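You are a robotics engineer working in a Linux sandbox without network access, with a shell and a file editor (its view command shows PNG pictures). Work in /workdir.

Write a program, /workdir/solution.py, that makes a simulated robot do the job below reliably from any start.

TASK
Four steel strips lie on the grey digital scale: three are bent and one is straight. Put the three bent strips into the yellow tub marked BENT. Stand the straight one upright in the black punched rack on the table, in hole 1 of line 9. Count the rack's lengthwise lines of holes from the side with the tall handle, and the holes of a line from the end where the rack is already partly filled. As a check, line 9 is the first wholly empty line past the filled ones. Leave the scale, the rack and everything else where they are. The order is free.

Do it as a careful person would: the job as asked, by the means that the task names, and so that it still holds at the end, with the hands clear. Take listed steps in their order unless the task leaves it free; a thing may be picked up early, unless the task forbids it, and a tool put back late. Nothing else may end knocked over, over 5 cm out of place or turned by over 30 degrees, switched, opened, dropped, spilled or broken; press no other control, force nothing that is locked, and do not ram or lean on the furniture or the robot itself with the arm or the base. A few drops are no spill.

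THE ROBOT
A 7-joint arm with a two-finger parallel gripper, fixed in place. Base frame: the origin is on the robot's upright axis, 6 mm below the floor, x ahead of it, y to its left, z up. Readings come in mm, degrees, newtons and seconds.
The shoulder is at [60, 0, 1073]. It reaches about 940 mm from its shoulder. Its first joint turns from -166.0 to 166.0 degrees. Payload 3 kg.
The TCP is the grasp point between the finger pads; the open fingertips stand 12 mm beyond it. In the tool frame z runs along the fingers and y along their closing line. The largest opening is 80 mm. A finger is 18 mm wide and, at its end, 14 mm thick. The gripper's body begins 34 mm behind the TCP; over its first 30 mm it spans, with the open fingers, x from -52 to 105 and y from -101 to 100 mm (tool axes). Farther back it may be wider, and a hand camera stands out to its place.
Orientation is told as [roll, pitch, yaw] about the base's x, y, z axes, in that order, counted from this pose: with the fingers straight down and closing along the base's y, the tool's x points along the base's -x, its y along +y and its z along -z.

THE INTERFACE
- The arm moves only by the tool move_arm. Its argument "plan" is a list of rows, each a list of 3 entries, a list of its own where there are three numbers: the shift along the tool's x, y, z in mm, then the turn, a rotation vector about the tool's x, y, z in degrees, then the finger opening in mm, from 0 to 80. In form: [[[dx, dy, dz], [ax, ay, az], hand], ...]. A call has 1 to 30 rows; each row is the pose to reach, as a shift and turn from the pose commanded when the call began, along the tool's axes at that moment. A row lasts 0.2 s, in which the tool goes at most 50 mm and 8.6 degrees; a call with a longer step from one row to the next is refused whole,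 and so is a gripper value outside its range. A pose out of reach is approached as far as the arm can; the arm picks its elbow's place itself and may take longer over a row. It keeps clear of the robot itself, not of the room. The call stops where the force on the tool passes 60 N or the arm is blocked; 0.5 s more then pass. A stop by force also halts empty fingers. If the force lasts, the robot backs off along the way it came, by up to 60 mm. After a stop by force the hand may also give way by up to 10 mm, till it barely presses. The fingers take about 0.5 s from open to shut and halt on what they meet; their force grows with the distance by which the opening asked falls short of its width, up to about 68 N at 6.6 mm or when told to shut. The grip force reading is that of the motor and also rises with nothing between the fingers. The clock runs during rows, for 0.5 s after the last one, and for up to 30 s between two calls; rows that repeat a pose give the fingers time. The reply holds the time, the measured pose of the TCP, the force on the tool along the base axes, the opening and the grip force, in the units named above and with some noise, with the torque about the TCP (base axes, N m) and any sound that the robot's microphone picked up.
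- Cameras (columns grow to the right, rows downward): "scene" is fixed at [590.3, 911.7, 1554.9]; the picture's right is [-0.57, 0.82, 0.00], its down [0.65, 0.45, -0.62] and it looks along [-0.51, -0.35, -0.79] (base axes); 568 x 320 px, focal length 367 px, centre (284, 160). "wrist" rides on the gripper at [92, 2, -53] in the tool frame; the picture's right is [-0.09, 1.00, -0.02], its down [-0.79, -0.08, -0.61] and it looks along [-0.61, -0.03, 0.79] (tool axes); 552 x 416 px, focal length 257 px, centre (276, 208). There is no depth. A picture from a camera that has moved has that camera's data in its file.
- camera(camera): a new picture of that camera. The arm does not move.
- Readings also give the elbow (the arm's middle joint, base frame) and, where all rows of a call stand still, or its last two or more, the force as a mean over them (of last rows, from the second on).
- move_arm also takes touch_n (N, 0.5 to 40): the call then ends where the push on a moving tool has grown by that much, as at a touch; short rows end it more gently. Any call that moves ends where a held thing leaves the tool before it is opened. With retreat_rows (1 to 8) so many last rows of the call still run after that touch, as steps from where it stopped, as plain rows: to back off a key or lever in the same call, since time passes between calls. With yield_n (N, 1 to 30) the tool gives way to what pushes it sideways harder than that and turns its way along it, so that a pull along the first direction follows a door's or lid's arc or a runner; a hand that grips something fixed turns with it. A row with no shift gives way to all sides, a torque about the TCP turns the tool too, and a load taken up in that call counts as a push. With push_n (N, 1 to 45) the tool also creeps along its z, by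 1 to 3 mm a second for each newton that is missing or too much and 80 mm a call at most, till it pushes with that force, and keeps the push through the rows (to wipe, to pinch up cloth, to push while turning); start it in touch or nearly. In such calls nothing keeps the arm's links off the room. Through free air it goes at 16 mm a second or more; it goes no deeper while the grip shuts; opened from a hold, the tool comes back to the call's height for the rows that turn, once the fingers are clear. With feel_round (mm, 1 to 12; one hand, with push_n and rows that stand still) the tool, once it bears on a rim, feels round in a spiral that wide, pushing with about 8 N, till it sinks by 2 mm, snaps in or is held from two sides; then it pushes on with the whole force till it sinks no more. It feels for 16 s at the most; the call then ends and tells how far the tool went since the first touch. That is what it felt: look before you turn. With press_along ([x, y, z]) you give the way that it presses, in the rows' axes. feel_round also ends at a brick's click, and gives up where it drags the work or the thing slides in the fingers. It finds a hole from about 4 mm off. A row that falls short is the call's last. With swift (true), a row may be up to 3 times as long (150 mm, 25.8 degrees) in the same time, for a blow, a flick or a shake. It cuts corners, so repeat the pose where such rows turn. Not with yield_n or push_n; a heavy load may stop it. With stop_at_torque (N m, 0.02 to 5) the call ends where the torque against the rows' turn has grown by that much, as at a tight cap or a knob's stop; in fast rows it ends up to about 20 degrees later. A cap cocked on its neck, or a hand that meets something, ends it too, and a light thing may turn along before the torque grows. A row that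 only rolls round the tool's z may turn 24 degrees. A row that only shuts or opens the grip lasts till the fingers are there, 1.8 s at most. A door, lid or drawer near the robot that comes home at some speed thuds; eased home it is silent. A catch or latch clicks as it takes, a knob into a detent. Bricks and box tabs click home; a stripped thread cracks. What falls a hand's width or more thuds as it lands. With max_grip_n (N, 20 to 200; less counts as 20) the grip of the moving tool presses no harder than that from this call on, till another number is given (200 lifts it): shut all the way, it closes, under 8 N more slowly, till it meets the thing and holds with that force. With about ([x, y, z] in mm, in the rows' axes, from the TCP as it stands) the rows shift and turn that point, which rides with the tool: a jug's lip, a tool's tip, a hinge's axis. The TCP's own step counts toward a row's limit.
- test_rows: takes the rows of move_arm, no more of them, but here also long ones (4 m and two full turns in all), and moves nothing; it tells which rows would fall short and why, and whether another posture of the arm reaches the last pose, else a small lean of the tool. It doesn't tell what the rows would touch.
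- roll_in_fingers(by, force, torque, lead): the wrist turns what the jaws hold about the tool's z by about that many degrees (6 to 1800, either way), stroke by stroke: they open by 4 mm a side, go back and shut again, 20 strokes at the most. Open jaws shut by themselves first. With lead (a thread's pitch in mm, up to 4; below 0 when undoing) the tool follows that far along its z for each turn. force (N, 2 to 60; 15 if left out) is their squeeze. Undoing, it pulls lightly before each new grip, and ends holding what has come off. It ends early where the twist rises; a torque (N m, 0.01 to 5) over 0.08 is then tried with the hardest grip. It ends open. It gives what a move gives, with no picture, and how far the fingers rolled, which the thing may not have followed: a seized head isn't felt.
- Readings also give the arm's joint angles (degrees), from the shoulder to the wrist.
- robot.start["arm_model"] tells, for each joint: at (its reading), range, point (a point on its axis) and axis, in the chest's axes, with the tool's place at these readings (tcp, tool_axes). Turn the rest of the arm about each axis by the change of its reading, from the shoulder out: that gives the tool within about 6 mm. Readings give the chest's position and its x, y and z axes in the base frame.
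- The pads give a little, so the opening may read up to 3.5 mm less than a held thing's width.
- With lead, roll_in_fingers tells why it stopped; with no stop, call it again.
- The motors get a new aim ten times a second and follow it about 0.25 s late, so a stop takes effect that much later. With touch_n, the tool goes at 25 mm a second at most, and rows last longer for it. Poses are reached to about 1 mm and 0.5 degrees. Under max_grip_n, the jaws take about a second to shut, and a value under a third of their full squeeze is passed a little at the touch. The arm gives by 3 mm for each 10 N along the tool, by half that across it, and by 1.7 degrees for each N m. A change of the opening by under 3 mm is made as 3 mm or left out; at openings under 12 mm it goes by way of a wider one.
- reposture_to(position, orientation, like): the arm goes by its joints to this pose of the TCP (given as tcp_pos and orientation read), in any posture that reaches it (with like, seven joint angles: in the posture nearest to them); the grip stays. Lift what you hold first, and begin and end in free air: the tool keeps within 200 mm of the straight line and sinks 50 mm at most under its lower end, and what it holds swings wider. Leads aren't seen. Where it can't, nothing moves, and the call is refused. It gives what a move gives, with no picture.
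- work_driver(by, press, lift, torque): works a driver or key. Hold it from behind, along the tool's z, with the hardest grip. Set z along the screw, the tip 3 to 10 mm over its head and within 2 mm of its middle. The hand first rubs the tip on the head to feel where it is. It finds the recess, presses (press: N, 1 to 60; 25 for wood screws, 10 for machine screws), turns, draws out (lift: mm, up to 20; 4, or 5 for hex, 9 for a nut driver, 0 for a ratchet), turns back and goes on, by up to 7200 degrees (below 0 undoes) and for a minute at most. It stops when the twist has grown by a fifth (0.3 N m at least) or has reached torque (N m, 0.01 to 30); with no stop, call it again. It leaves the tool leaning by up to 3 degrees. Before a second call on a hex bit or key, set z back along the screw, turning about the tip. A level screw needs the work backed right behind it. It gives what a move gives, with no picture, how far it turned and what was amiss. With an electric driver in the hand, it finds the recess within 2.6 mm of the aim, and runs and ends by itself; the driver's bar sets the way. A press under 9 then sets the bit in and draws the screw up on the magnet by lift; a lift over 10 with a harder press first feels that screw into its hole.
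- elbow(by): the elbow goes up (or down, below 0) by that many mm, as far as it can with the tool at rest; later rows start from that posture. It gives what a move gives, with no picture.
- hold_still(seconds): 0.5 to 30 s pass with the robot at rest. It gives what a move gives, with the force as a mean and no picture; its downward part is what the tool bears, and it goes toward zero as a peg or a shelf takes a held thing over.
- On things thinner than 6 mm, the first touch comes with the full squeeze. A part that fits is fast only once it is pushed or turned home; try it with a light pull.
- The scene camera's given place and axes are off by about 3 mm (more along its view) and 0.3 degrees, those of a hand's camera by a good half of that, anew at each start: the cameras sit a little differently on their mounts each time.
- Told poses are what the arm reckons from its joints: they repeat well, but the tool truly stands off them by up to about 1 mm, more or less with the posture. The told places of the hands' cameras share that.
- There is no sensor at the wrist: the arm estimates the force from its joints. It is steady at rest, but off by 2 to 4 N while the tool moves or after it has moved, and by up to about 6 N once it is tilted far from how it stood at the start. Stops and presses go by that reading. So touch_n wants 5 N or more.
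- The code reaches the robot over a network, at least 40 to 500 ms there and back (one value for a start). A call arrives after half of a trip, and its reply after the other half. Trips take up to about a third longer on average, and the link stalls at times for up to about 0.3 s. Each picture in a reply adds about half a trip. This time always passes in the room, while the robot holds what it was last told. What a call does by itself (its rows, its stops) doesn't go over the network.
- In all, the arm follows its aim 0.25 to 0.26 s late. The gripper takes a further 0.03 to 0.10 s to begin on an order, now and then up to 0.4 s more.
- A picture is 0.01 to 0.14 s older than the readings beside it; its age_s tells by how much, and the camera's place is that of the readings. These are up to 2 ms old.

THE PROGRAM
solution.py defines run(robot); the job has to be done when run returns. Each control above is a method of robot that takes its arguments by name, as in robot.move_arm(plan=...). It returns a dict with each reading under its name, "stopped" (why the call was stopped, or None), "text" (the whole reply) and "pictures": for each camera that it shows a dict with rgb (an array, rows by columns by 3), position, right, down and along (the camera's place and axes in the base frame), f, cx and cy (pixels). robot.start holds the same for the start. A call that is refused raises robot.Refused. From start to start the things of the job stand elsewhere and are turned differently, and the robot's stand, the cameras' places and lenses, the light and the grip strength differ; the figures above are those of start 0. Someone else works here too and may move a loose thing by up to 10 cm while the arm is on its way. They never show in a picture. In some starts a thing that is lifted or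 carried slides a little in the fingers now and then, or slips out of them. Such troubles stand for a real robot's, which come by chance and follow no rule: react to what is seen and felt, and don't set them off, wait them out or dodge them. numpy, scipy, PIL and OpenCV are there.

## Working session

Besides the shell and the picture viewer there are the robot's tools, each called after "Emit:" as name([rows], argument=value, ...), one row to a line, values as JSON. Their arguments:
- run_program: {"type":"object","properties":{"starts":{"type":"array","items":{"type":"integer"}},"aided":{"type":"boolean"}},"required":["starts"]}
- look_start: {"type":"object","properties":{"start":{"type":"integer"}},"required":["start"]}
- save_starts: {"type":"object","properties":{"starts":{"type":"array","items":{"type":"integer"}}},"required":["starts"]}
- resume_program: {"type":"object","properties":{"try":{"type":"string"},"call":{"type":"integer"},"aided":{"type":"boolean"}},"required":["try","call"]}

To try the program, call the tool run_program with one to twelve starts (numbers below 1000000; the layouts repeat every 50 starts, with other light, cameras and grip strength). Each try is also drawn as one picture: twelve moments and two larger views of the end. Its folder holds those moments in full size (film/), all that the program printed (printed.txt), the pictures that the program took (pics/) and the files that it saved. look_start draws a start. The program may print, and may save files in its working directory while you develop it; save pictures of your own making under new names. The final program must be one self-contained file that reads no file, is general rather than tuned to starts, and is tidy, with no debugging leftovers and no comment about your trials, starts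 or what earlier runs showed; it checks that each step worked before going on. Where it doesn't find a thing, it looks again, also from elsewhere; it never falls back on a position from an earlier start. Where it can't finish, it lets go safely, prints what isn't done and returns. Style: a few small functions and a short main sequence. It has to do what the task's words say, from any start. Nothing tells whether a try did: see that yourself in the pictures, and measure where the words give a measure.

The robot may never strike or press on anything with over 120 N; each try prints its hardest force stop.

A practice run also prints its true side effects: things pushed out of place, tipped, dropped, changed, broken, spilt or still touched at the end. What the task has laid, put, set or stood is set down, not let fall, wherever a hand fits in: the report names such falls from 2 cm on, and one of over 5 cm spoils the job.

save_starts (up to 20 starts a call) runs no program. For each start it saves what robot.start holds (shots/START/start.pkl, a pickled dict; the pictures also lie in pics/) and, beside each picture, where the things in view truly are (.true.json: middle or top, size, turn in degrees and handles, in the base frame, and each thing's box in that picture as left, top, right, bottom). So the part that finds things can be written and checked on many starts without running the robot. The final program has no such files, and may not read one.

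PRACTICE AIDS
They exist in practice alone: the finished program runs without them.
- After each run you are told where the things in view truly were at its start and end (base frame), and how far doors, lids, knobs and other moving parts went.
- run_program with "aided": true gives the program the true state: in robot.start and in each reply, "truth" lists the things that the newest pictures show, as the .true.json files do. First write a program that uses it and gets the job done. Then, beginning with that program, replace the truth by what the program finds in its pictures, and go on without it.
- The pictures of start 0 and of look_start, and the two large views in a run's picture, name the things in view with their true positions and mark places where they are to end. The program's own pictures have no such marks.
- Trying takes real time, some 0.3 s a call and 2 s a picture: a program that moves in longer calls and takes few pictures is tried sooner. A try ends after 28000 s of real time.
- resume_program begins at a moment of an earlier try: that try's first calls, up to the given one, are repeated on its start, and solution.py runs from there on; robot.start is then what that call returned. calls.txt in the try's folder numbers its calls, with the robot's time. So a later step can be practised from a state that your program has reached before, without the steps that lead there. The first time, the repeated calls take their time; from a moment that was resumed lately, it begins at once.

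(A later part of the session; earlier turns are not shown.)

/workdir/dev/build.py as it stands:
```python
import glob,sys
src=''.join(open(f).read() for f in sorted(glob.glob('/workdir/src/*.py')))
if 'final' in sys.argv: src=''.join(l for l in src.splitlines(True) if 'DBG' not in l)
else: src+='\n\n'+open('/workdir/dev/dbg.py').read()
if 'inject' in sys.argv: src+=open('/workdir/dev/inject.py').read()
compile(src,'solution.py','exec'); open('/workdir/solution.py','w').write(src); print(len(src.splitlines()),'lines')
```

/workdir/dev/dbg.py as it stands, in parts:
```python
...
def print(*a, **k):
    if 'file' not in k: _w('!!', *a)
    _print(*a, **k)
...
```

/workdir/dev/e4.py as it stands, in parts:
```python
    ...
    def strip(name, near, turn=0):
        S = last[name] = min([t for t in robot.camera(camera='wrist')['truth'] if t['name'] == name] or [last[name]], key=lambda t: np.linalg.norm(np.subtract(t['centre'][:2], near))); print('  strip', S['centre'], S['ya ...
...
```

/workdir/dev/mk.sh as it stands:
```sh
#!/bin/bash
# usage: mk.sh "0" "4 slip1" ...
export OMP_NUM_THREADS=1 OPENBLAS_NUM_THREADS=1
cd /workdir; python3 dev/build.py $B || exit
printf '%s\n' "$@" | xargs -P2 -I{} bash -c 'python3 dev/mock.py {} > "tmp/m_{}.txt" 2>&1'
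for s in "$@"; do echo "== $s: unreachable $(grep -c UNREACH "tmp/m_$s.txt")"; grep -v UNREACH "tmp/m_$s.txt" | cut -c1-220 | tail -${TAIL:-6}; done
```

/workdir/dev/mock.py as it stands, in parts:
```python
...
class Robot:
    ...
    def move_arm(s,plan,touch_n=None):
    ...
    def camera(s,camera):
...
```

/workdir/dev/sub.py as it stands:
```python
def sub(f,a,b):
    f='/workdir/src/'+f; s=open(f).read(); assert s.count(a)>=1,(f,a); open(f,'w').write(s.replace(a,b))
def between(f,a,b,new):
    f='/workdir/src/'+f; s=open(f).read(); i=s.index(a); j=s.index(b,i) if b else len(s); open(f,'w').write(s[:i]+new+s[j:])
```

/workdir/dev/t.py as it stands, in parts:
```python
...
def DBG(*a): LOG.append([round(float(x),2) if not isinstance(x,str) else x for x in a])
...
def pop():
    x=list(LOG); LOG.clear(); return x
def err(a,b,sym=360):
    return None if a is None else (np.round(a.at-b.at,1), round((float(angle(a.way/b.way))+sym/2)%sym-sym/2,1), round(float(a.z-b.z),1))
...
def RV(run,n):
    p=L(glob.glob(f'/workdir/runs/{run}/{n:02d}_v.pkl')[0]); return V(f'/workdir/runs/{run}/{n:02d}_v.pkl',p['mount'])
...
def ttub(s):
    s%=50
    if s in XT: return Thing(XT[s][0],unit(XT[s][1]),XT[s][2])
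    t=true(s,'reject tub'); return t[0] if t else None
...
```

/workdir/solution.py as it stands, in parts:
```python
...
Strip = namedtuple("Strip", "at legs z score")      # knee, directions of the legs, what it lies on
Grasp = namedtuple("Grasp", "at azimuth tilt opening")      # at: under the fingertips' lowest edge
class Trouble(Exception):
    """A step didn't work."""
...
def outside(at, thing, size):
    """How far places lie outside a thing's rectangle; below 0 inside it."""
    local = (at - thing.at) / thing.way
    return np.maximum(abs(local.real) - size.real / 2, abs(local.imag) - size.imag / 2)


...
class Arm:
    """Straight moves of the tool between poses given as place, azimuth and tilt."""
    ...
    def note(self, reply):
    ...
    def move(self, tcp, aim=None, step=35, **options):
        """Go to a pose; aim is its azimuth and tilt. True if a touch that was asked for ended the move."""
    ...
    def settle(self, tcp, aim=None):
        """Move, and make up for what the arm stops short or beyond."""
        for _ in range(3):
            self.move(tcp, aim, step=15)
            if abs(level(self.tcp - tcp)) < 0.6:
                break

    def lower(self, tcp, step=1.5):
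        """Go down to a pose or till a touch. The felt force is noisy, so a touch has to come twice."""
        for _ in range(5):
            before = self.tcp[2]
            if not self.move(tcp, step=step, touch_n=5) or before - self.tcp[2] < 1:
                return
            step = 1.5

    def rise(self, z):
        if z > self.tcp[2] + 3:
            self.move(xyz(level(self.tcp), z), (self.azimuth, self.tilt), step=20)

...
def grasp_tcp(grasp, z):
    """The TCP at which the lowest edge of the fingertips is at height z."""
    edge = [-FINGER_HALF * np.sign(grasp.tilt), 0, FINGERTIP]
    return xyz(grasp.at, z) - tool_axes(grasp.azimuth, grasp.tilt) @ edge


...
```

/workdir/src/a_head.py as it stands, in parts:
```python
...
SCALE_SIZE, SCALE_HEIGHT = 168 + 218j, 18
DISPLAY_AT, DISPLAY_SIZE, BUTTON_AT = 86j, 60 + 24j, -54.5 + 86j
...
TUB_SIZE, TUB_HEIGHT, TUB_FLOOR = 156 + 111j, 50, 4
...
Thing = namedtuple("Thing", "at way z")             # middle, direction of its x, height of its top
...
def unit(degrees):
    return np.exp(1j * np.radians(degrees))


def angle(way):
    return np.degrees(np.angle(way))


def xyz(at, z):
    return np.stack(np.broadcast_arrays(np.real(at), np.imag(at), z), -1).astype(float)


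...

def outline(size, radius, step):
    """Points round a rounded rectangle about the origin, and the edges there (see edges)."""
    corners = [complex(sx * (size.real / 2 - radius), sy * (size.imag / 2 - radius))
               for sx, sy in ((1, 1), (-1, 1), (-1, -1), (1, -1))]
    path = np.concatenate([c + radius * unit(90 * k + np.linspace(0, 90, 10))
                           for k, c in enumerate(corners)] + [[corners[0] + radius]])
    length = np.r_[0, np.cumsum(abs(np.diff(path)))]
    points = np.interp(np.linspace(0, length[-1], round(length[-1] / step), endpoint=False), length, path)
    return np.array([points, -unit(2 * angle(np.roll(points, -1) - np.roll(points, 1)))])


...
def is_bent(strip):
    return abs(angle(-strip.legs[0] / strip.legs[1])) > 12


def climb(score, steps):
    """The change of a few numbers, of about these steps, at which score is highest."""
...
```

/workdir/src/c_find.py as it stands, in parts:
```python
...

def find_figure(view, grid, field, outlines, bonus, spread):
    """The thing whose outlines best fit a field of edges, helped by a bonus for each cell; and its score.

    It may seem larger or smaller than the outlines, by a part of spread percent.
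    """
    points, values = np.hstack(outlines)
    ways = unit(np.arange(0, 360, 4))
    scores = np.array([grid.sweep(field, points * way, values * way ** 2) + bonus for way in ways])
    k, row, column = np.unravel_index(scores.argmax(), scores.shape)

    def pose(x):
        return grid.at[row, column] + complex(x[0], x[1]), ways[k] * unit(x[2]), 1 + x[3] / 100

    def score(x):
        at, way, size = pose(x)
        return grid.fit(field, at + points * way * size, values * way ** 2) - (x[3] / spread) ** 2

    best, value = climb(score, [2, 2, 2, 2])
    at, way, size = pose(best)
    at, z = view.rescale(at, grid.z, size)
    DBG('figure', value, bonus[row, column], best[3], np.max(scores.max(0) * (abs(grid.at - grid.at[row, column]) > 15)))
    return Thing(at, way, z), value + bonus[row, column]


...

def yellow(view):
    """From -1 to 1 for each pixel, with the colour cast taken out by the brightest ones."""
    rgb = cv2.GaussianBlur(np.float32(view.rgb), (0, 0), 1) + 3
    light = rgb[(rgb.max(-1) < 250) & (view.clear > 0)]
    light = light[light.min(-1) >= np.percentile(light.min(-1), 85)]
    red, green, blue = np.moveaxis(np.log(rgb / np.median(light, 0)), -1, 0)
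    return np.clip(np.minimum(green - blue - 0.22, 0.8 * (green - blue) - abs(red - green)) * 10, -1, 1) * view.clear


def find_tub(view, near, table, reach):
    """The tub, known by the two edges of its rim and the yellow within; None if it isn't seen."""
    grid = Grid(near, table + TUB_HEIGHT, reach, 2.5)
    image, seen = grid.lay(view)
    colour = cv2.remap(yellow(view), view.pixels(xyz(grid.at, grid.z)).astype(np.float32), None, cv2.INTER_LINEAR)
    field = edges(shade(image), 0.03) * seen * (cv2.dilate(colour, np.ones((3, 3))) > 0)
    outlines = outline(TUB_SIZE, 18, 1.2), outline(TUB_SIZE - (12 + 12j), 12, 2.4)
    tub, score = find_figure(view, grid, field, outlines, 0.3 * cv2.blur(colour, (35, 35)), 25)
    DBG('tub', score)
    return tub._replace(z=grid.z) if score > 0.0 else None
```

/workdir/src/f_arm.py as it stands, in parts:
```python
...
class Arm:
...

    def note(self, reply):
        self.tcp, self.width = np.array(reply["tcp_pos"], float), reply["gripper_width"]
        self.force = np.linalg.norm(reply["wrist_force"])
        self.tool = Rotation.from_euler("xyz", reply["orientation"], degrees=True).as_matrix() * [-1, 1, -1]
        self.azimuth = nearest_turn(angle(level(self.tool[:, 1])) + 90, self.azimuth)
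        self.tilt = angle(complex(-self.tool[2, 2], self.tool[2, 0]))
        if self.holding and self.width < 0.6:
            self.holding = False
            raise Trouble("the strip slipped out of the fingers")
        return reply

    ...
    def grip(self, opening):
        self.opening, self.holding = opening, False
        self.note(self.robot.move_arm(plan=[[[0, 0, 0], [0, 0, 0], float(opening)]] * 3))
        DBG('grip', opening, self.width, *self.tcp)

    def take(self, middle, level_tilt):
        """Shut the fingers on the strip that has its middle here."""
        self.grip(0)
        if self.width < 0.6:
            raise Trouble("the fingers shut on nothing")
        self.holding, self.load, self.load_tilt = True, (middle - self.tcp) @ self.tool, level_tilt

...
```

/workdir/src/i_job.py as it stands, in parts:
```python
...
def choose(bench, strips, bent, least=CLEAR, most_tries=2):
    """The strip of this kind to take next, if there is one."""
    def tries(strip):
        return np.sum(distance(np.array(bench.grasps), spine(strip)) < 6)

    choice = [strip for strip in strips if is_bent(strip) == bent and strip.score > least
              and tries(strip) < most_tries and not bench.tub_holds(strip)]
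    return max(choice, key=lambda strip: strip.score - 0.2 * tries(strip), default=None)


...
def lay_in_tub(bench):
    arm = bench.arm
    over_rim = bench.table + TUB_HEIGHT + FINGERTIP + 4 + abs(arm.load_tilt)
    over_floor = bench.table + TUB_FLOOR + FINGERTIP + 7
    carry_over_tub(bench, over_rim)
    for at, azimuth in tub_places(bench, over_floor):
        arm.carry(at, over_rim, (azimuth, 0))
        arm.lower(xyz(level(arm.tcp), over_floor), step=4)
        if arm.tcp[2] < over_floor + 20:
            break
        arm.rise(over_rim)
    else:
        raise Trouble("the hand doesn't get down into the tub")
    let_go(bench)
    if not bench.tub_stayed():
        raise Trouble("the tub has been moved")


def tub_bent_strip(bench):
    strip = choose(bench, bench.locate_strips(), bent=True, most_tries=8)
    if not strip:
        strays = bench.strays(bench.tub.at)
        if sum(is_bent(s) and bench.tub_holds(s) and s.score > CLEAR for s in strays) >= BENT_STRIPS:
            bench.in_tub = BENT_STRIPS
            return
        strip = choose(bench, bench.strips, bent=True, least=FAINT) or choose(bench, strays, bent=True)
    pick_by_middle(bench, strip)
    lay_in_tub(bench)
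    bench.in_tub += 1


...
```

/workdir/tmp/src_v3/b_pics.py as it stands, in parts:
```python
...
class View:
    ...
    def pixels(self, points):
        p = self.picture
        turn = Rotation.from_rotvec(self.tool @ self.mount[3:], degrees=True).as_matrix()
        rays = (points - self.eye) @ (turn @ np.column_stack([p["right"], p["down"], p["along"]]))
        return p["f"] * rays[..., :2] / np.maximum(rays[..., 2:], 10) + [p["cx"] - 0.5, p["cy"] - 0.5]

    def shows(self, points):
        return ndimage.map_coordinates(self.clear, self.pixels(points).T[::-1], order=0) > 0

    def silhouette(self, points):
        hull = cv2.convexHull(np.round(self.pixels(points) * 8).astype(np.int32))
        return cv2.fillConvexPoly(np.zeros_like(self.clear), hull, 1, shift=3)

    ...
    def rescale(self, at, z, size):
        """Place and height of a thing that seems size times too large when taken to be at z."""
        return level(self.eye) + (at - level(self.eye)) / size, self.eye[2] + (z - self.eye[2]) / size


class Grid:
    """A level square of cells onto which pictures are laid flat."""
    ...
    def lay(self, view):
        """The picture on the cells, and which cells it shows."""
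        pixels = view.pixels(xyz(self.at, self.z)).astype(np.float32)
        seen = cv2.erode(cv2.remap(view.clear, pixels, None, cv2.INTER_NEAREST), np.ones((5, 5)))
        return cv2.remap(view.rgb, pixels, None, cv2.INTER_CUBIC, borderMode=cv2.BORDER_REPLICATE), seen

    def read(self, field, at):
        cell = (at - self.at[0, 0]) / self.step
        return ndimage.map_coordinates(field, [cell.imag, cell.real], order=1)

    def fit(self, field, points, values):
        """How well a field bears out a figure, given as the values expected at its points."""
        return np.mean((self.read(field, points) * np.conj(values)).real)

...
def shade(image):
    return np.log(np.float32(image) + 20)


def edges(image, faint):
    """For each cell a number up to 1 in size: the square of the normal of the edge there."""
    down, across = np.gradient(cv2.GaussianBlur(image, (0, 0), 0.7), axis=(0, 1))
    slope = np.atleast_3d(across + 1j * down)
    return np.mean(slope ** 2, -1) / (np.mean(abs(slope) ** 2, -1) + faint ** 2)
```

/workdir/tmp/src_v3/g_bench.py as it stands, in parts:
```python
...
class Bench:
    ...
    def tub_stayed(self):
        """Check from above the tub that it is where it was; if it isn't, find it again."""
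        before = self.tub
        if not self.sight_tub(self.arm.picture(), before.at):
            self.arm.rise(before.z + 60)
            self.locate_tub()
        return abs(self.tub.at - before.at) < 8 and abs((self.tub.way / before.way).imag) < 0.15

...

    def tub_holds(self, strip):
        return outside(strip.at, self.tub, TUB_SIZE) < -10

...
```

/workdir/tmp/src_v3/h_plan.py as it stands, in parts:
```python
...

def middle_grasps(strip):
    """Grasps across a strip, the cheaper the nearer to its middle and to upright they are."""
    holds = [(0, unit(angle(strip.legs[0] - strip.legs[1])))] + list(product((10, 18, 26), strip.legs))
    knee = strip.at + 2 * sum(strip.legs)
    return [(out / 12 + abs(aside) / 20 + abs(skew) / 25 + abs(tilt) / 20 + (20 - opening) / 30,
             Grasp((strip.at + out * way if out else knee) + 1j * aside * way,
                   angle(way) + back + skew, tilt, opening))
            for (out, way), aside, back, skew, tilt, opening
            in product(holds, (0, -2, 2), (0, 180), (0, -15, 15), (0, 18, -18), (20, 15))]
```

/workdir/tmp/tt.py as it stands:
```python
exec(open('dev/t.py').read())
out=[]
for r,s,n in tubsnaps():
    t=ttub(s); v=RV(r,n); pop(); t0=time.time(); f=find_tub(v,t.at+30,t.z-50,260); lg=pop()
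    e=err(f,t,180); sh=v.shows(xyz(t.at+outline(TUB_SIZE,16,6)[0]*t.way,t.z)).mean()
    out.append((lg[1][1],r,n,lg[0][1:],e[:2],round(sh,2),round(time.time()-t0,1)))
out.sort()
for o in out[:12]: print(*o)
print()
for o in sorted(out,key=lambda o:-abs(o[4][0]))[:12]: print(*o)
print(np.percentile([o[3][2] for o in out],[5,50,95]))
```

```bash
cd /workdir && python3 - <<'E'
exec(open('dev/sub.py').read())
between('c_find.py','def find_figure','def yellow','''def find_figure(view, grid, rate):
    """The place, way and true height of a figure at which rate(fit, way) is highest, and that rating."""
    ways = unit(np.arange(0, 360, 4))
    scores = np.array([rate(grid.sweep, way) for way in ways])
    k, row, column = np.unravel_index(scores.argmax(), scores.shape)

    def pose(x):
        return grid.at[row, column] + complex(x[0], x[1]), ways[k] * unit(x[2]), 1 + x[3] / 100

    def score(x):
        at, way, size = pose(x)
        return rate(lambda field, points, values: grid.fit(field, at + points * size, values), way) - (x[3] / 25) ** 2

    best, value = climb(score, [2, 2, 2, 2])
    at, way, size = pose(best)
    at, z = view.rescale(at, grid.z, size)
    DBG('figure', value, scores.max(), best[3], np.max(scores.max(0) * (abs(grid.at - grid.at[row, column]) > 15)))
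    return Thing(at, way, z), value


def find_scale(view, near, z, reach):
    """The scale, known by its outline, its display and its plain top; None if it isn't seen."""
    grid = Grid(near, z, reach, 2.5)
    image, seen = grid.lay(view)
    field = edges(shade(image), 0.02) * seen
    rough = cv2.blur(abs(field), (45, 45))
    points, values = np.hstack([outline(SCALE_SIZE, 18, 2), outline(DISPLAY_SIZE, 1, 1, DISPLAY_AT)])
    scale, score = find_figure(view, grid, lambda fit, way: fit(field, points * way, values * way ** 2)
                               - fit(rough, np.zeros(1), 0.5))
    DBG('scale', score)
    return scale if score > 0.35 else None


''')
between('c_find.py','def find_tub',None,'''def find_tub(view, near, table, reach):
    """The tub, known by the two edges of its rim and the yellow within; None if it isn't seen."""
    grid = Grid(near, table + TUB_HEIGHT, reach, 2.5)
    image, seen = grid.lay(view)
    colour = cv2.remap(yellow(view), view.pixels(xyz(grid.at, grid.z)).astype(np.float32), None, cv2.INTER_LINEAR)
    field = edges(shade(image), 0.03) * seen
    points, values = np.hstack([outline(TUB_SIZE, 18, 1.2), outline(TUB_SIZE - (12 + 12j), 12, 2.4)])
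    within = outline(TUB_SIZE - (10 + 10j), 13, 2)[0]
    tub, score = find_figure(view, grid, lambda fit, way: fit(field, points * way, values * way ** 2)
                             + fit(np.minimum(colour, colour / 3), within * way, 1))
    DBG('tub', score)
    return tub._replace(z=grid.z) if score > 0.0 else None


''')
sub('a_head.py','return np.array([points, -unit(2 * angle(np.roll(points, -1) - np.roll(points, 1)))])','return middle + points, -unit(2 * angle(np.roll(points, -1) - np.roll(points, 1)))')
sub('a_head.py','''def outline(size, radius, step):
    """Points round a rounded rectangle about the origin, and''','''def outline(size, radius, step, middle=0):
    """Points round a rounded rectangle, and''')
E
python3 tmp/tt.py | sed 's/np.complex128//' | head -14
cat > tmp/tn.py <<'E'
exec(open('dev/t.py').read())
out=[]; rng=np.random.default_rng(0)
for d in sorted(glob.glob('runs/010_*')+glob.glob('runs/024_*')+glob.glob('runs/016_*')):
    r=d.split('/')[-1]; s=int(r.split('start')[1]); t=ttub(s)
    for n in range(0,10):
        v=RV(r,n); pop(); near=t.at+rng.normal(0,60)+1j*rng.normal(0,60)
        if n%2: # tub painted out
            v.rgb=v.rgb.copy(); rim=outline(TUB_SIZE+10+10j,16,6)[0]; v.rgb[v.silhouette(np.r_[xyz(t.at+rim*t.way,t.z),xyz(t.at+rim*t.way*.93,t.z-50)])>0]=np.percentile(v.rgb.reshape(-1,3),80,axis=0)
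        f=find_tub(v,near,t.z-50,260); lg=pop()
        sh=v.shows(xyz(t.at+outline(TUB_SIZE,16,6)[0]*t.way,t.z)).mean()
        if f: e=err(f,t,180); out.append((lg[1][1],r,n,lg[0][1:],e[:2],round(sh,2)))
out.sort(reverse=True)
for o in [o for o in out if abs(o[4][0])>6 or o[2]%2][:8]: print(*o)
print([ (o[0],float(o[5])) for o in out if abs(o[4][0])<=6])
E
python3 tmp/tn.py | sed 's/np.complex128//'
```

```text
0.63 016_start2 31 [0.63, 0.6, -1.83, 0.42] ((1.1+2.3j), 0.0) 0.6 0.7
0.65 024_start7 11 [0.65, 0.63, 1.34, 0.52] ((0.7-1.2j), -0.1) 0.63 0.7
0.66 024_start7 24 [0.66, 0.65, 0.28, 0.39] ((2.7+7.8j), 2.9) 0.69 0.6
0.67 016_start2 10 [0.67, 0.66, -0.25, 0.44] ((0.3+0.2j), 0.3) 0.68 0.8
0.67 024_start7 17 [0.67, 0.64, -2.51, 0.42] ((0.4+3j), 1.2) 0.67 0.6
0.67 024_start7 18 [0.67, 0.66, 1.22, 0.52] ((3.6+2.2j), 1.1) 0.63 0.6
0.67 024_start7 25 [0.67, 0.65, 1.18, 0.49] ((5.1+6j), 2.2) 0.65 0.6
0.68 016_start1 10 [0.68, 0.64, -1.53, 0.51] ((0.6-2.5j), -0.6) 0.63 0.7
0.68 016_start2 16 [0.68, 0.67, -0.05, 0.45] ((0.4+0.6j), 0.1) 0.65 0.6
0.68 024_start11 16 [0.68, 0.68, 0.16, 0.44] ((-1.5-0.2j), 0.1) 0.7 0.6
0.69 024_start7 10 [0.69, 0.67, 0.67, 0.5] ((-0.8+0.8j), 0.2) 0.68 0.7
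0.72 010_start109 11 [0.72, 0.63, -1.62, 0.37] ((0.1-0.8j), -0.9) 0.75 0.7

1.08 024_start7 26 [1.08, 1.06, -0.72, 0.49] ((3.5+9.9j), 1.3) 1.0 0.6
0.42 010_start150 8 [0.42, 0.41, -0.58, 0.41] ((31-12.9j), -1.7) 0.35
0.4 010_start154 5 [0.4, 0.35, -3.47, 0.25] ((-100.4-57.4j), -0.6) 1.0
0.32 010_start118 6 [0.32, 0.32, -0.58, 0.31] ((-0.1+30.5j), 88.5) 0.32
0.29 024_start11 6 [0.29, 0.28, -1.16, 0.28] ((9.3+27.4j), 89.5) 0.27
0.29 010_start109 4 [0.29, 0.29, -1.09, 0.27] ((21.3+12.2j), 0.6) 0.23
0.25 010_start127 8 [0.25, 0.24, -0.78, 0.22] ((7.4-25.5j), 2.7) 0.17
0.24 010_start118 4 [0.24, 0.23, -0.89, 0.23] ((37+15.7j), 89.5) 0.06
0.23 010_start147 6 [0.23, 0.23, -0.74, 0.23] ((7.5-10.2j), -4.0) 0.23
[(1.21, 1.0), (1.17, 1.0), (1.17, 1.0), (1.16, 0.92), (1.15, 1.0), (1.15, 1.0), (1.14, 1.0), (1.11, 1.0), (1.11, 1.0), (0.95, 0.82), (0.84, 0.77), (0.83, 0.69), (0.8, 0.64), (0.79, 0.65), (0.79, 0.75), (0.7, 0.68), (0.67, 0.69), (0.66, 0.6), (0.65, 0.65), (0.61, 0.57), (0.46, 0.5), (0.42, 0.37), (0.41, 0.37), (0.37, 0.37), (0.37, 0.35), (0.36, 0.33), (0.19, 0.19)]
```

```bash
cd /workdir && python3 - <<'E'
exec(open('dev/sub.py').read())
sub('c_find.py','if score > 0.0 else','if score > 0.53 else')
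sub('i_job.py','''    if not bench.tub_stayed():
        raise Trouble("the tub has been moved")''','''    if not bench.tub_stayed() and not bench.tub_holds(at):
        raise Trouble("the tub isn't where the strip was laid")''')
sub('g_bench.py','''    def tub_holds(self, strip):
        return outside(strip.at, self.tub''','''    def tub_holds(self, at):
        return outside(at, self.tub''')
sub('i_job.py','bench.tub_holds(strip)','bench.tub_holds(strip.at)')
sub('i_job.py','bench.tub_holds(s)','bench.tub_holds(s.at)')
E
tail -42 runs/015_start27/solution.py; cut -c1-200 runs/014_start27/printed.txt | head -24; cut -c1-200 runs/015_start27/printed.txt | head -30; grep -h "grip 0.0" runs/0*/log.txt | awk '{print $3}' | sort -n | uniq -c | tr '\n' ';'
```

```text
        rows += [rows[-1]]*settle
        r = s.take(s.robot.move_arm(plan=rows[:30], **kw))
        print('go', np.round(p,1), a1.round(), 'err', np.round(s.p-p,1), Rot.from_matrix(R.T@s.R).as_rotvec(degrees=True).round(1), r['stopped'], 'F', r['wrist_force'], 'w', r['gripper_width'], r['gripper_force'], 'q', np.round(r['joint angles']), 't', r['clock'])
        if r['stopped']: print(r['text'])
        if n > 30 and not r['stopped']: return s.go(p, R, hand, step, turn, settle, **kw)
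        return r
    def snap(s, name, cam='wrist'):
        t = time.time()
        r = s.take(s.robot.camera(camera=cam)); pic = dict(r['pictures'][cam])
        pic.update(tcp=s.p.copy(), R=s.R.copy(), truth=r.get('truth'), width=s.last['gripper_width'])
        pickle.dump(pic, open(f'{s.n:02d}_{name}.pkl', 'wb')); s.n += 1
        print('snap', s.n-1, name)
        for q in pic['truth'] or []:
            if 'strip' in q['name'] and q['name'] != 'steel strip' and np.linalg.norm(q['centre']-s.p) < 60: print('   ', q['name'], q['centre'], 'tool', (s.R.T@(q['centre']-s.p)).round(1), q['yaw'], q['tilt'], q['foot_top_z'])
        return pic
    def cam_to(s, c, R, **kw):
        return s.go(np.array(c) - R @ s.cam_p, R, **kw)
def find(truth, name):
    return [t for t in truth if t['name'] == name]
def run(robot):
    a = Arm(robot); a.mid = 260
    def go(p, az, tilt=0, hand=None, roll=0, **k):
        import io, contextlib
        with contextlib.redirect_stdout(io.StringIO()): return a.go(p, tool(az, tilt) @ Rot.from_euler('x', roll, degrees=True).as_matrix(), hand, **k)
    def still(hand, n, **k):
        a.hand = hand; return a.take(robot.move_arm(plan=[[[0,0,0],[0,0,0],float(hand)]]*n, **k))
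    last = {}
    def strip(name, near, turn=0):
        S = last[name] = min([t for t in robot.camera(camera='wrist')['truth'] if t['name'] == name] or [last[name]], key=lambda t: np.linalg.norm(np.subtract(t['centre'][:2], near))); print('  strip', S['centre'], S['yaw'], S['tilt']); return np.array(S['centre'][:2]), (S["yaw"] + turn - 270 + 90) % 180 - 90 + 270
    T, Z = 746, 764
    name = 'fallen strip'
    go([513, 253, 860], 278, 0, 20); xy, az = strip(name, [513, 253])
    go([*xy, Z + 22], az); go([*xy, Z + 6], az, step=1.5, touch_n=5); still(0, 3, max_grip_n=200); go([*xy, 830], az)
    xy, az = np.array([592., 452]), 335
    go([*xy, 830], az); go([*xy, T + 18], az, step=4, touch_n=8); still(20, 3); go([*xy, 830], az)
    for turn, tilt, roll, hand, f in [(90, 0, 0, 0, 20), (90, 0, 0, 0, 200), (0, 0, 4, 0, 200), (0, 0, 0, 0, 200), (0, -28, 0, 0, 200), (0, -8, 0, 0, 200), (0, 8, 0, 0, 200)]:
        xy, az = strip(name, xy, turn); t = np.radians(abs(tilt)); h = 12 * np.cos(t) + 9 * np.sin(t); wide = 76 if turn else 14
        go([*xy, 830], az, tilt, wide); go([*xy, T + h + 12], az, tilt, roll=roll, step=5, touch_n=8); go([*xy, T + h - 5], az, tilt, roll=roll, step=1.5, touch_n=5); z = round(a.p[2] - T - h, 1)
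        still(hand, 8, max_grip_n=f)
        w = a.last['gripper_width']; go([*xy, T + h + 25], az, tilt, step=8); print(turn, tilt, roll, hand, f, 'touch', z, 'width', w, 'lifted', a.last['gripper_width'], a.last['gripper_force'])
        go([*xy, T + h + 6], az, tilt, step=5, touch_n=8); still(wide, 3); go([*xy, 830], az, tilt); go([*xy, 830], az, 0, 30)
    raise RuntimeError('end of experiment')
  strip [513.0, 253.0, 765.0] -82.0 0 [764.0, 766.0]
  strip [591.0, 432.0, 748.0] -35.0 3 [746.0, 750.0]
fallen strip 0 0 0 200 touch 1.6 width 3.6 lifted 3.6 67.0
  strip [591.0, 432.0, 771.0] -35.0 2 [769.0, 773.0]
  strip [590.0, 433.0, 747.0] -35.0 0 [746.0, 748.0]
fallen strip 0 0 0 20 touch 1.7 width 0.7 lifted 0.7 0.1
  strip [593.0, 437.0, 747.0] -34.0 0 [746.0, 748.0]
  strip [593.0, 437.0, 747.0] -34.0 0 [746.0, 748.0]
fallen strip 0 0 3.9 200 touch 1.4 width 3.4 lifted 3.4 0.2
Traceback (most recent call last):
  File "solution.py", line 75, in run
    w = a.last['gripper_width']; go([*xy, T + h + 25], az, tilt, step=8); print(name, turn, tilt, hand, f, 'touch', z, 'width', w, 'lifted', a.last['gripper_width'], a.last['gripper_force']); strip(na
                                                                                                                                                                                                ~~~~~^^^
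  File "solution.py", line 63, in strip
    S = min([t for t in robot.camera(camera='wrist')['truth'] if t['name'] == name], key=lambda t: np.linalg.norm(np.subtract(t['centre'][:2], near))); print('  strip', S['centre'], S['yaw'], S['tilt'
ValueError: min() iterable argument is empty
  strip [513.0, 253.0, 765.0] -82.0 0
  strip [592.0, 452.0, 747.0] -25.0 0
90 0 0 0 20 touch 3.6 width 0.0 lifted 0.0 12.4
  strip [592.0, 452.0, 747.0] -25.0 0
90 0 0 0 200 touch 3.1 width 0.0 lifted 0.0 50.9
  strip [592.0, 452.0, 747.0] -25.0 0
0 0 4 0 200 touch 1.5 width 0.0 lifted 0.0 51.1
  strip [592.0, 451.0, 747.0] -25.0 0
0 0 0 0 200 touch 1.5 width 4.1 lifted 0.0 51.2
  strip [592.0, 452.0, 747.0] -25.0 0
0 -28 0 0 200 touch 1.3 width 0.0 lifted 0.0 51.1
  strip [594.0, 456.0, 747.0] -24.0 0
0 -8 0 0 200 touch 1.5 width 0.0 lifted 0.0 50.3
  strip [595.0, 455.0, 747.0] -23.0 0
0 8 0 0 200 touch 1.6 width 0.0 lifted 0.0 50.7
Traceback (most recent call last):
  File "solution.py", line 77, in run
    raise RuntimeError('end of experiment')
RuntimeError: end of experiment
     28 0.0;      1 2.0;      3 3.5;      3 3.6;      8 3.7;     10 3.8;      1 3.9;      5 4.0;      2 4.1;      6 4.2;      1 4.3;      1 4.4;      1 5.7;      4 5.8;      1 5.9;      1 6.0;      6 6.1;      4 6.2;      1 6.3;      1 6.4;      6 6.5;      5 6.6;      2 6.7;      4 6.8;      3 6.9;      3 7.0;      1 7.1;      2 7.8;      1 7.9;      2 8.0;      3 8.1;      3 8.2;      1 8.3;      7 8.4;      3 8.5;
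```

```bash
cd /workdir && python3 dev/build.py && cat >> solution.py <<'E'

def run(robot):
    arm = Arm(robot, robot.start)
    def strips():
        out = []
        for b in robot.camera(camera='wrist')['truth']:
            if b['name'] not in ('bent strip','fallen strip'): continue
            c=complex(*b['centre'][:2]); w=unit(b['yaw'])
            if b['name']=='bent strip':
                half=np.degrees(np.arcsin((b['size'][1]-4.7)/32)); out.append(Strip(c-(b['size'][1]/2-2.4)*1j*w,(w*unit(half),-w*unit(-half)),b['foot_top_z'][0],1))
            else: out.append(Strip(c,(w,-w),b['foot_top_z'][0],1))
        return out
    def still(o, n=3, **k):
        arm.opening = o; r = arm.note(robot.move_arm(plan=[[[0,0,0],[0,0,0],float(o)]]*n, **k))
        return f"{r['gripper_width']}/{r['gripper_force']} F{r['wrist_force'][2]} z{r['tcp_pos'][2]} t{r['clock']} {r['stopped'] or ''}"
    arm.opening = 20
    arm.move(np.array([207, 627, 924.]), (236, 16)); S = strips()
    for short, cap, up in ((2, 200, 0), (2, 22, 0), (3, 22, 0), (1.2, 200, 0), (2, 22, 0.7)):
        print('short', short, 'cap', cap, 'up', up); still(20, 1, max_grip_n=cap)
        for s in S:
            az = (angle(s.legs[0] - s.legs[1]) - 300 + 90) % 180 - 90 + 300
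            g = Grasp(s.at + 2 * sum(s.legs), az, 0, 20)
            width = 5 + 9 * abs(sum(s.legs)) / abs(s.legs[0] - s.legs[1])
            try:
                arm.move(grasp_tcp(g, s.z + 30), (az, 0)); arm.settle(grasp_tcp(g, s.z + 8)); arm.lower(grasp_tcp(g, s.z - 8)); z = arm.tcp[2]
                if up: arm.move(arm.tcp + [0, 0, up])
                a = still(width - short); arm.move(arm.tcp + [0, 0, 6]); b = still(width - short, 1); c = still(0)
                print(round(width, 1), z, '|', a, '|', b.split()[0], '|', c.split()[0])
                arm.lower(arm.tcp - [0, 0, 5])
            except Trouble as e: print(e)
            still(20); arm.rise(800)
        arm.move(np.array([207, 627, 924.]), (236, 16)); S = strips()
    raise RuntimeError('end of experiment')
E
```

```text
1169 lines
```

Emit:
run_program(starts=[12], aided=true)

```text
start 12: the program crashed; ended at 363 s after 247 calls; force stops 0; side effects: none; picture: runs/025_start12/film.png
truly, at the start (base frame, mm): fallen strip middle [169.0, 540.0, 762.0], turned 143.0 degrees; next free hole in row nine top [306.0, 748.0, 750.0], turned 53.0 degrees; bent strip middle [109.0, 558.0, 762.0], turned 149.0 degrees; reject tub middle [28.0, 723.0, 768.0], turned 47.0 degrees; bent strip middle [128.0, 606.0, 762.0], turned -5.0 degrees; bent strip middle [218.0, 580.0, 762.0], turned -110.0 degrees; digital scale middle [179.0, 596.0, 752.0], turned -127.0 degrees
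truly, at the end (base frame, mm): fallen strip middle [169.0, 541.0, 762.0], turned 143.0 degrees; next free hole in row nine top [306.0, 748.0, 750.0], turned 53.0 degrees; bent strip middle [108.0, 559.0, 762.0], turned 149.0 degrees; reject tub middle [28.0, 723.0, 768.0], turned 47.0 degrees; bent strip middle [128.0, 600.0, 762.0], turned 4.0 degrees; bent strip middle [215.0, 581.0, 762.0], turned -116.0 degrees; digital scale middle [180.0, 599.0, 752.0], turned -127.0 degrees; steel strip middle [211.0, 732.0, 748.0], turned 176.0 degrees; steel strip middle [218.0, 729.0, 744.0], turned 173.0 degrees; digital scale tare button middle [78.0, 608.0, 762.0], slid to -0.0 (shut 0.0, open 2.0); steel strip middle [203.0, 752.0, 757.0], turned 169.0 degrees; steel strip middle [214.0, 749.0, 755.0], turned -164.0 degrees; steel strip middle [216.0, 734.0, 746.0], turned -173.0 degrees; steel strip middle [289.0, 761.0, 782.0], turned -37.0 degrees; steel strip middle [214.0, 748.0, 749.0], turned -178.0 degrees; steel strip middle [275.0, 770.0, 782.0], turned -92.0 degrees
truly, parts that move: digital scale tare button slides from 0 (shut) to 2 (open) mm: -0 at the start, -0 to -0 on the way, -0 at the end
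short 2 cap 200 up 0
5.0 774.1 | 4.2/23.3 F1.2 z774.1 t13.6  | 4.2/23.1 | 3.7/52.8
7.1 774.1 | 6.4/22.9 F-1.3 z774.3 t31.4  | 6.4/23.2 | 5.9/52.9
9.1 773.8 | 8.4/32.7 F0.9 z773.9 t47.1  | 8.4/33.0 | 8.4/33.3
7.7 773.9 | 6.8/40.6 F-0.2 z774.0 t64.8  | 6.8/41.1 | 6.8/41.4
short 2 cap 22 up 0
5.0 773.8 | 4.2/23.3 F-0.8 z774.1 t86.4  | 4.2/23.2 | 4.2/22.9
7.1 773.8 | 5.9/42.6 F-0.2 z773.9 t101.9  | 5.9/42.6 | 5.9/43.2
9.1 774.0 | 8.4/35.1 F-0.7 z774.2 t117.8  | 8.4/35.2 | 8.4/34.8
7.7 773.9 | 6.8/38.9 F-0.2 z774.0 t137.4  | 6.8/39.6 | 6.8/39.0
short 3 cap 22 up 0
5.0 773.9 | 4.2/21.3 F-0.2 z774.0 t159.2  | 4.2/21.9 | 4.2/21.7
7.1 774.0 | 5.9/42.0 F-0.2 z774.1 t174.9  | 5.9/42.4 | 5.9/42.3
9.1 773.7 | 8.4/32.4 F-1.5 z773.8 t191.5  | 8.4/32.6 | 8.4/33.4
7.7 773.8 | 6.6/44.3 F0.2 z774.0 t210.7  | 6.6/44.5 | 6.6/44.7
short 1.2 cap 200 up 0
a move ended early (stopped in row 2: the held thing left the tool; the commanded pose is now the measured one)
7.1 774.0 | 5.9/45.8 F-0.8 z774.0 t241.4 stopped in row 2: the held thing left the tool; the commanded pose is now the measured one | 5.9/45.4 | 5.9/52.8
9.1 773.9 | 8.4/34.3 F-0.5 z774.1 t257.4  | 8.4/33.2 | 8.4/33.0
7.7 773.9 | 6.8/40.7 F-0.6 z774.0 t275.7  | 6.8/41.2 | 6.8/40.8
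short 2 cap 22 up 0.7
5.0 773.7 | 4.2/22.9 F-0.3 z774.2 t297.9  | 4.2/22.8 | 4.2/22.5
7.1 774.0 | 6.4/23.2 F-1.5 z774.5 t317.0  | 6.4/23.0 | 6.4/22.9
9.1 774.0 | 8.4/32.4 F-0.5 z774.6 t333.9  | 8.4/32.3 | 8.4/32.0
7.7 773.9 | 6.8/38.3 F-1.9 z774.4 t353.6  | 6.8/38.1 | 6.8/37.6
Traceback (most recent call last):
  File "solution.py", line 1202, in run
    raise RuntimeError('end of experiment')
RuntimeError: end of experiment
```

```bash
cd /workdir && grep -c "grip 0.0" runs/0*/log.txt | tr '\n' ' '; echo; grep -B1 "slipped\|left the tool" runs/0[012][0-46-9]*/log.txt | grep "go \[" | cut -c6-100,150-260
```

```text
runs/008_start0/log.txt:0 runs/008_start27/log.txt:0 runs/008_start59/log.txt:0 runs/009_start0/log.txt:4 runs/009_start27/log.txt:4 runs/009_start59/log.txt:9 runs/010_start104/log.txt:4 runs/010_start109/log.txt:4 runs/010_start118/log.txt:4 runs/010_start127/log.txt:4 runs/010_start140/log.txt:4 runs/010_start147/log.txt:4 runs/010_start150/log.txt:4 runs/010_start154/log.txt:5 runs/011_start109/log.txt:17 runs/011_start118/log.txt:3 runs/011_start147/log.txt:8 runs/011_start150/log.txt:12 runs/016_start1/log.txt:4 runs/016_start2/log.txt:7 runs/017_start109/log.txt:6 runs/017_start2/log.txt:6 runs/018_start5/log.txt:5 runs/018_start7/log.txt:0 runs/020_start7/log.txt:0 runs/021_start7/log.txt:0 runs/022_start7/log.txt:0 runs/023_start7/log.txt:0 runs/024_start11/log.txt:5 runs/024_start12/log.txt:6 runs/024_start7/log.txt:5 runs/025_start12/log.txt:0 
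010_start154/log.txt-go [271.3, 470.9, 815.8, 196.0, 0.2] 3  err [0.1, 0.1, -0.2] F [-0.9, -1.30 
010_start154/log.txt:go [195.1, 545.9, 815.8, 317.5, 0.0] 17  err [42.5, -41.9, 0.1] F [-0.9, -7.0 stopped in row 8: the held thing left the tool; the commande
011_start109/log.txt-go [15.4, 705.2, 817.5, 320.9, 0.0] 6  err [38.5, -32.1, 2.5] F [2.2, -0.28.5 injected
011_start109/log.txt-go [-7.4, 717.2, 817.5, 321.9, 0.0] 6  err [62.2, -49.2, 3.8] F [0.2, -1.319.9 injected
011_start109/log.txt-go [286.4, 718.1, 872.5, 88.5, 70.0] 4  err [-15.3, -41.2, 3.6] F [-1.0, -t 479.9 injected
011_start109/log.txt-go [285.8, 649.5, 836.5, 422.1, 18.1] 4  err [-0.9, 0.0, 0.3] F [0.3, -1.0t 931.1 
011_start118/log.txt-go [66.2, 745.3, 817.4, 317.9, 0.0] 5  err [58.7, -51.4, 5.7] F [1.6, -0.19.0 injected
011_start118/log.txt-go [58.3, 741.4, 817.5, 317.9, 0.0] 5  err [52.1, -47.7, 4.9] F [0.8, -1.119.0 injected
011_start147/log.txt-go [-5.4, 668.5, 818.5, 321.6, 0.0] 7  err [77.5, -61.3, 4.4] F [-0.3, 0.7 45.7 injected
011_start147/log.txt-go [-4.4, 669.5, 818.7, 321.4, 0.0] 7  err [91.0, -73.5, 6.4] F [0.0, 0.8,130.5 injected
011_start147/log.txt-go [318.4, 670.5, 873.2, 88.6, 70.0] 4  err [-29.7, -80.2, 7.1] F [-1.8, 1 480.5 injected
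011_start150/log.txt-go [47.6, 773.1, 822.5, 319.5, 0.0] 8  err [95.3, -81.2, 6.0] F [-0.1, 2.46 injected
011_start150/log.txt-go [50.6, 777.2, 822.7, 319.1, 0.0] 8  err [76.0, -65.6, 4.4] F [0.8, -0.2.4 injected
011_start150/log.txt-go [386.3, 718.0, 877.9, 81.9, 70.0] 4  err [-40.1, -80.3, 6.4] F [0.8, 3. 593.5 injected
016_start2/log.txt-go [279.5, 588.9, 826.6, 325.8, -20.1] 3  err [0.2, 0.0, -0.2] F [1.0, -0.9,07.9 
016_start2/log.txt:go [229.7, 565.6, 836.6, 173.3, 0.0] 21  err [15.0, 7.7, -4.0] F [1.4, 1.0, 11.3 stopped in row 15: the held thing left the tool; the command
016_start2/log.txt-go [386.1, 666.1, 849.4, 81.2, 61.0] 3 T err [0.2, 0.5, 2.5] F [2.0, 2.6, 5. 
016_start2/log.txt:go [386.1, 666.1, 812.4, 81.2, 61.0] 20 T err [-0.3, -0.2, 27.1] F [0.8, 0.402.5 stopped in row 5: the held thing left the tool; the commande
016_start2/log.txt-go [230.0, 565.7, 869.6, 113.3, 70.0] 13  err [0.6, -0.2, 0.6] F [0.5, -0.1,96.7 
016_start2/log.txt:go [344.0, 585.3, 875.6, 91.3, 70.0] 5  err [-61.0, -10.9, -3.8] F [-1.4, -0t 397.6 stopped in row 3: the held thing left the tool; the commande
017_start109/log.txt:go [201.8, 524.6, 825.7, 177.9, -0.1] 3  err [-0.2, 0.4, -1.4] F [-0.4, -0 80.9 stopped in row 4: the held thing left the tool; the commande
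017_start2/log.txt-go [229.3, 566.9, 823.1, 325.4, 0.2] 2  err [-0.3, -0.1, 0.5] F [0.0, 0.7, -0 
017_start2/log.txt:go [230.9, 567.0, 823.8, 220.7, 0.0] 15  err [-0.1, 0.5, 0.1] F [0.1, 0.3, -.7 stopped in row 16: the held thing left the tool; the command
```

```bash
cd /workdir && python3 - <<'E'
exec(open('dev/sub.py').read())
between('h_plan.py','def middle_grasps',None,'''def middle_grasps(strip):
    """Grasps across a strip's straight parts, the cheaper the nearer to its middle and to upright they are."""
    outs = (13, 19, 26) if is_bent(strip) else (0, 10, 18, 26)
    return [(out / 12 + abs(aside) / 20 + abs(skew) / 25 + abs(tilt) / 20 + (20 - opening) / 30,
             Grasp(strip.at + (out + 1j * aside) * leg, angle(leg) + back + skew, tilt, opening))
            for out, leg, aside, back, skew, tilt, opening
            in product(outs, strip.legs, (0, -2, 2), (0, 180), (0, -15, 15), (0, 18, -18), (20, 15))]


''')
sub('f_arm.py','''        """Shut the fingers on the strip that has its middle here."""
        self.grip(0)
''','''        """Shut the fingers on the strip that has its middle here."""
        self.grip(2.5)                  # a first touch with the full squeeze can drive it under a finger
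        self.grip(0)
''')
sub('f_arm.py',"""        self.note(self.robot.move_arm(plan=[[[0, 0, 0], [0, 0, 0], float(opening)]] * 3))
        DBG('grip', opening, self.width, *self.tcp)""","""        self.note(self.robot.move_arm(plan=[[[0, 0, 0], [0, 0, 0], float(opening)]] * 3))
        DBG('grip', opening, self.width, *self.tcp, self.DBG['gripper_force'], self.DBG['clock'], str(self.DBG['stopped']))""")
sub('f_arm.py',"""    def note(self, reply):
""","""    def note(self, reply):
        self.DBG = reply
""")
E
sed -n 30,66p dev/mock.py
```

```text
    def drop(s):
        P=s.strips[s.held]; s.held=None; c=level(P[1]); z=s.ground(c)
        if abs(c-s.H.at)<3: P[:,2]+=z-P[:,2].min()
        elif np.ptp(P[:,2])>30 and 'stand' in EV: P[:,2]+=z-P[:,2].min()
        elif np.ptp(P[:,2])>30: P[:]=xyz(c+np.array([-32,0,32])*s.H.way*1j,z+1)
        else: P[:,2]=z+1
    def move_arm(s,plan,touch_n=None):
        assert len(plan)<=30; json.dumps(plan); p0,R0=s.p.copy(),s.R.copy(); stop=None
        for sh,tu,hand in plan:
            p=p0+R0@sh; R=R0@Rot.from_rotvec(tu,degrees=True).as_matrix(); s.t+=.2
            if np.linalg.norm(p-s.p)>50 or np.degrees(Rot.from_matrix(R.T@s.R).magnitude())>8.6: raise s.Refused('step')
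            pts=[p+R@[x,y,12] for x in(-9,9) for y in(-s.w/2-5,s.w/2+5)]+([] if s.held is None else list(p+s.local@R.T))
            pen=max(s.ground(level(x))-x[2] for x in pts)
            if pen>0.2:
                if not touch_n: print('COLLISION',pen,p)
                p[2]+=pen; stop='touch'
            s.p,s.R=p,R; q=s.M.solve(p,R,s.q)
            if q is None: print('UNREACHABLE',p,s.q.round())
            else: s.q=q
            if s.held is not None:
                s.strips[s.held]=p+s.local@R.T; s.rows+=1
                if hand>0: s.drop(); s.w=hand
                elif f'slip{s.n}' in EV and (S.outside(level(s.strips[s.held][1]),s.scale,170+220j)>8 or 'early' in EV and R[2,0]>.93): s.drop(); s.w=0; stop='the held thing left the tool'
            elif hand==0 and s.w>0:
                for k,P in enumerate(s.strips):
                    l=(np.r_[np.linspace(P[0],P[1],30),np.linspace(P[1],P[2],30)]-p)@R; m=(abs(l[:,0])<9)&(abs(l[:,1])<s.w/2)&(abs(l[:,2])<12.5)
                    if m.any(): s.held=k; s.local=(P-p)@R-[0,l[m,1].mean(),0]; s.n+=1; s.local[:,1]*=k<3
                s.w=0 if s.held is None else 3.7
            else: s.w=hand
            if stop: break
        if 'tub' in EV and s.n==2: EV.remove('tub'); s.tub=s.tub._replace(at=s.tub.at+80j*s.scale.way)
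        if 'rack' in EV and s.n==4: EV.remove('rack'); s.H=s.H._replace(at=s.H.at+50j*s.H.way)
        if 'scale' in EV and s.n==1 and s.held is None:
            EV.remove('scale'); dd=-50*s.scale.way
            for P in s.strips: P+=xyz(dd,0)*(P[1,2]>s.scale.z)
            s.scale=s.scale._replace(at=s.scale.at+dd)
        s.t+=.8; return s.reply(stop)
```

```bash
cd /workdir && sed -i 's/            else: s.w=hand$/            elif not 0<hand<3: s.w=hand/' dev/mock.py && grep -n "def reply" -A1 dev/mock.py | cut -c1-400; TAIL=3 dev/mk.sh 0 "18 tub" "47 scale" 7
```

```text
23:    def reply(s,stopped=None):
24-        return dict(tcp_pos=s.p.round(1).tolist(),orientation=Rot.from_matrix(s.R*[-1,1,-1]).as_euler('xyz',degrees=True).round(1).tolist(),gripper_width=s.w,stopped=stopped,wrist_force=[0,0,0],clock=round(s.t,1),**{'joint angles':s.q.tolist()})
1169 lines
== 0: unreachable 0
    DBG('grip', opening, self.width, *self.tcp, self.DBG['gripper_force'], self.DBG['clock'], str(self.DBG['stopped']))
                                                ~~~~~~~~^^^^^^^^^^^^^^^^^
KeyError: 'gripper_force'
== 18 tub: unreachable 0
    DBG('grip', opening, self.width, *self.tcp, self.DBG['gripper_force'], self.DBG['clock'], str(self.DBG['stopped']))
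                                                ~~~~~~~~^^^^^^^^^^^^^^^^^
KeyError: 'gripper_force'
== 47 scale: unreachable 0
    DBG('grip', opening, self.width, *self.tcp, self.DBG['gripper_force'], self.DBG['clock'], str(self.DBG['stopped']))
                                                ~~~~~~~~^^^^^^^^^^^^^^^^^
KeyError: 'gripper_force'
== 7: unreachable 0
    s.scale=th(g('digital scale')[0]); s.scale=s.scale._replace(way=-s.scale.way); s.tub=th(g('reject tub')[0]); s.table=s.scale.z-18
               ~~~~~~~~~~~~~~~~~~^^^
IndexError: list index out of range
```

```bash
cd /workdir && sed -i 's/gripper_width=s.w,stopped/gripper_width=s.w,gripper_force=0,stopped/' dev/mock.py; TAIL=3 dev/mk.sh 0 "18 tub" "47 scale" 27
```

```text
1169 lines
== 0: unreachable 0
end 3 True (389.1+731j) 805.9 touch -0.11|touch 0.0|touch 0.0|touch 0.0|touch -4.95|depth -1.0 0.0 41.88 25
0 t 224 tub [True, True, True, False] hole 0.3
== 18 tub: unreachable 0
end 3 True (346.2+738.1j) 801.8 touch 0.06|touch 0.0|touch 0.0|touch 0.0|touch -4.95|depth -1.0 0.0 42.82 27
18 t 226 tub [False, True, True, False] hole 0.4
== 47 scale: unreachable 22
A step didn't work: the scale has been moved.
end 3 True (318.1+684.1j) 801.9 touch -0.04|touch 0.0|touch 0.0|touch 0.0|touch -4.95|depth -1.0 0.0 40.88 27
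47 t 231 tub [True, True, True, False] hole 0.4
== 27: unreachable 0
end 3 True (711.1+242j) 795.9 touch -0.05|touch 0.0|touch 0.0|touch 0.0|touch -5.05|depth -1.0 0.0 44.98 25
27 t 215 tub [True, True, True, False] hole 0.3
```

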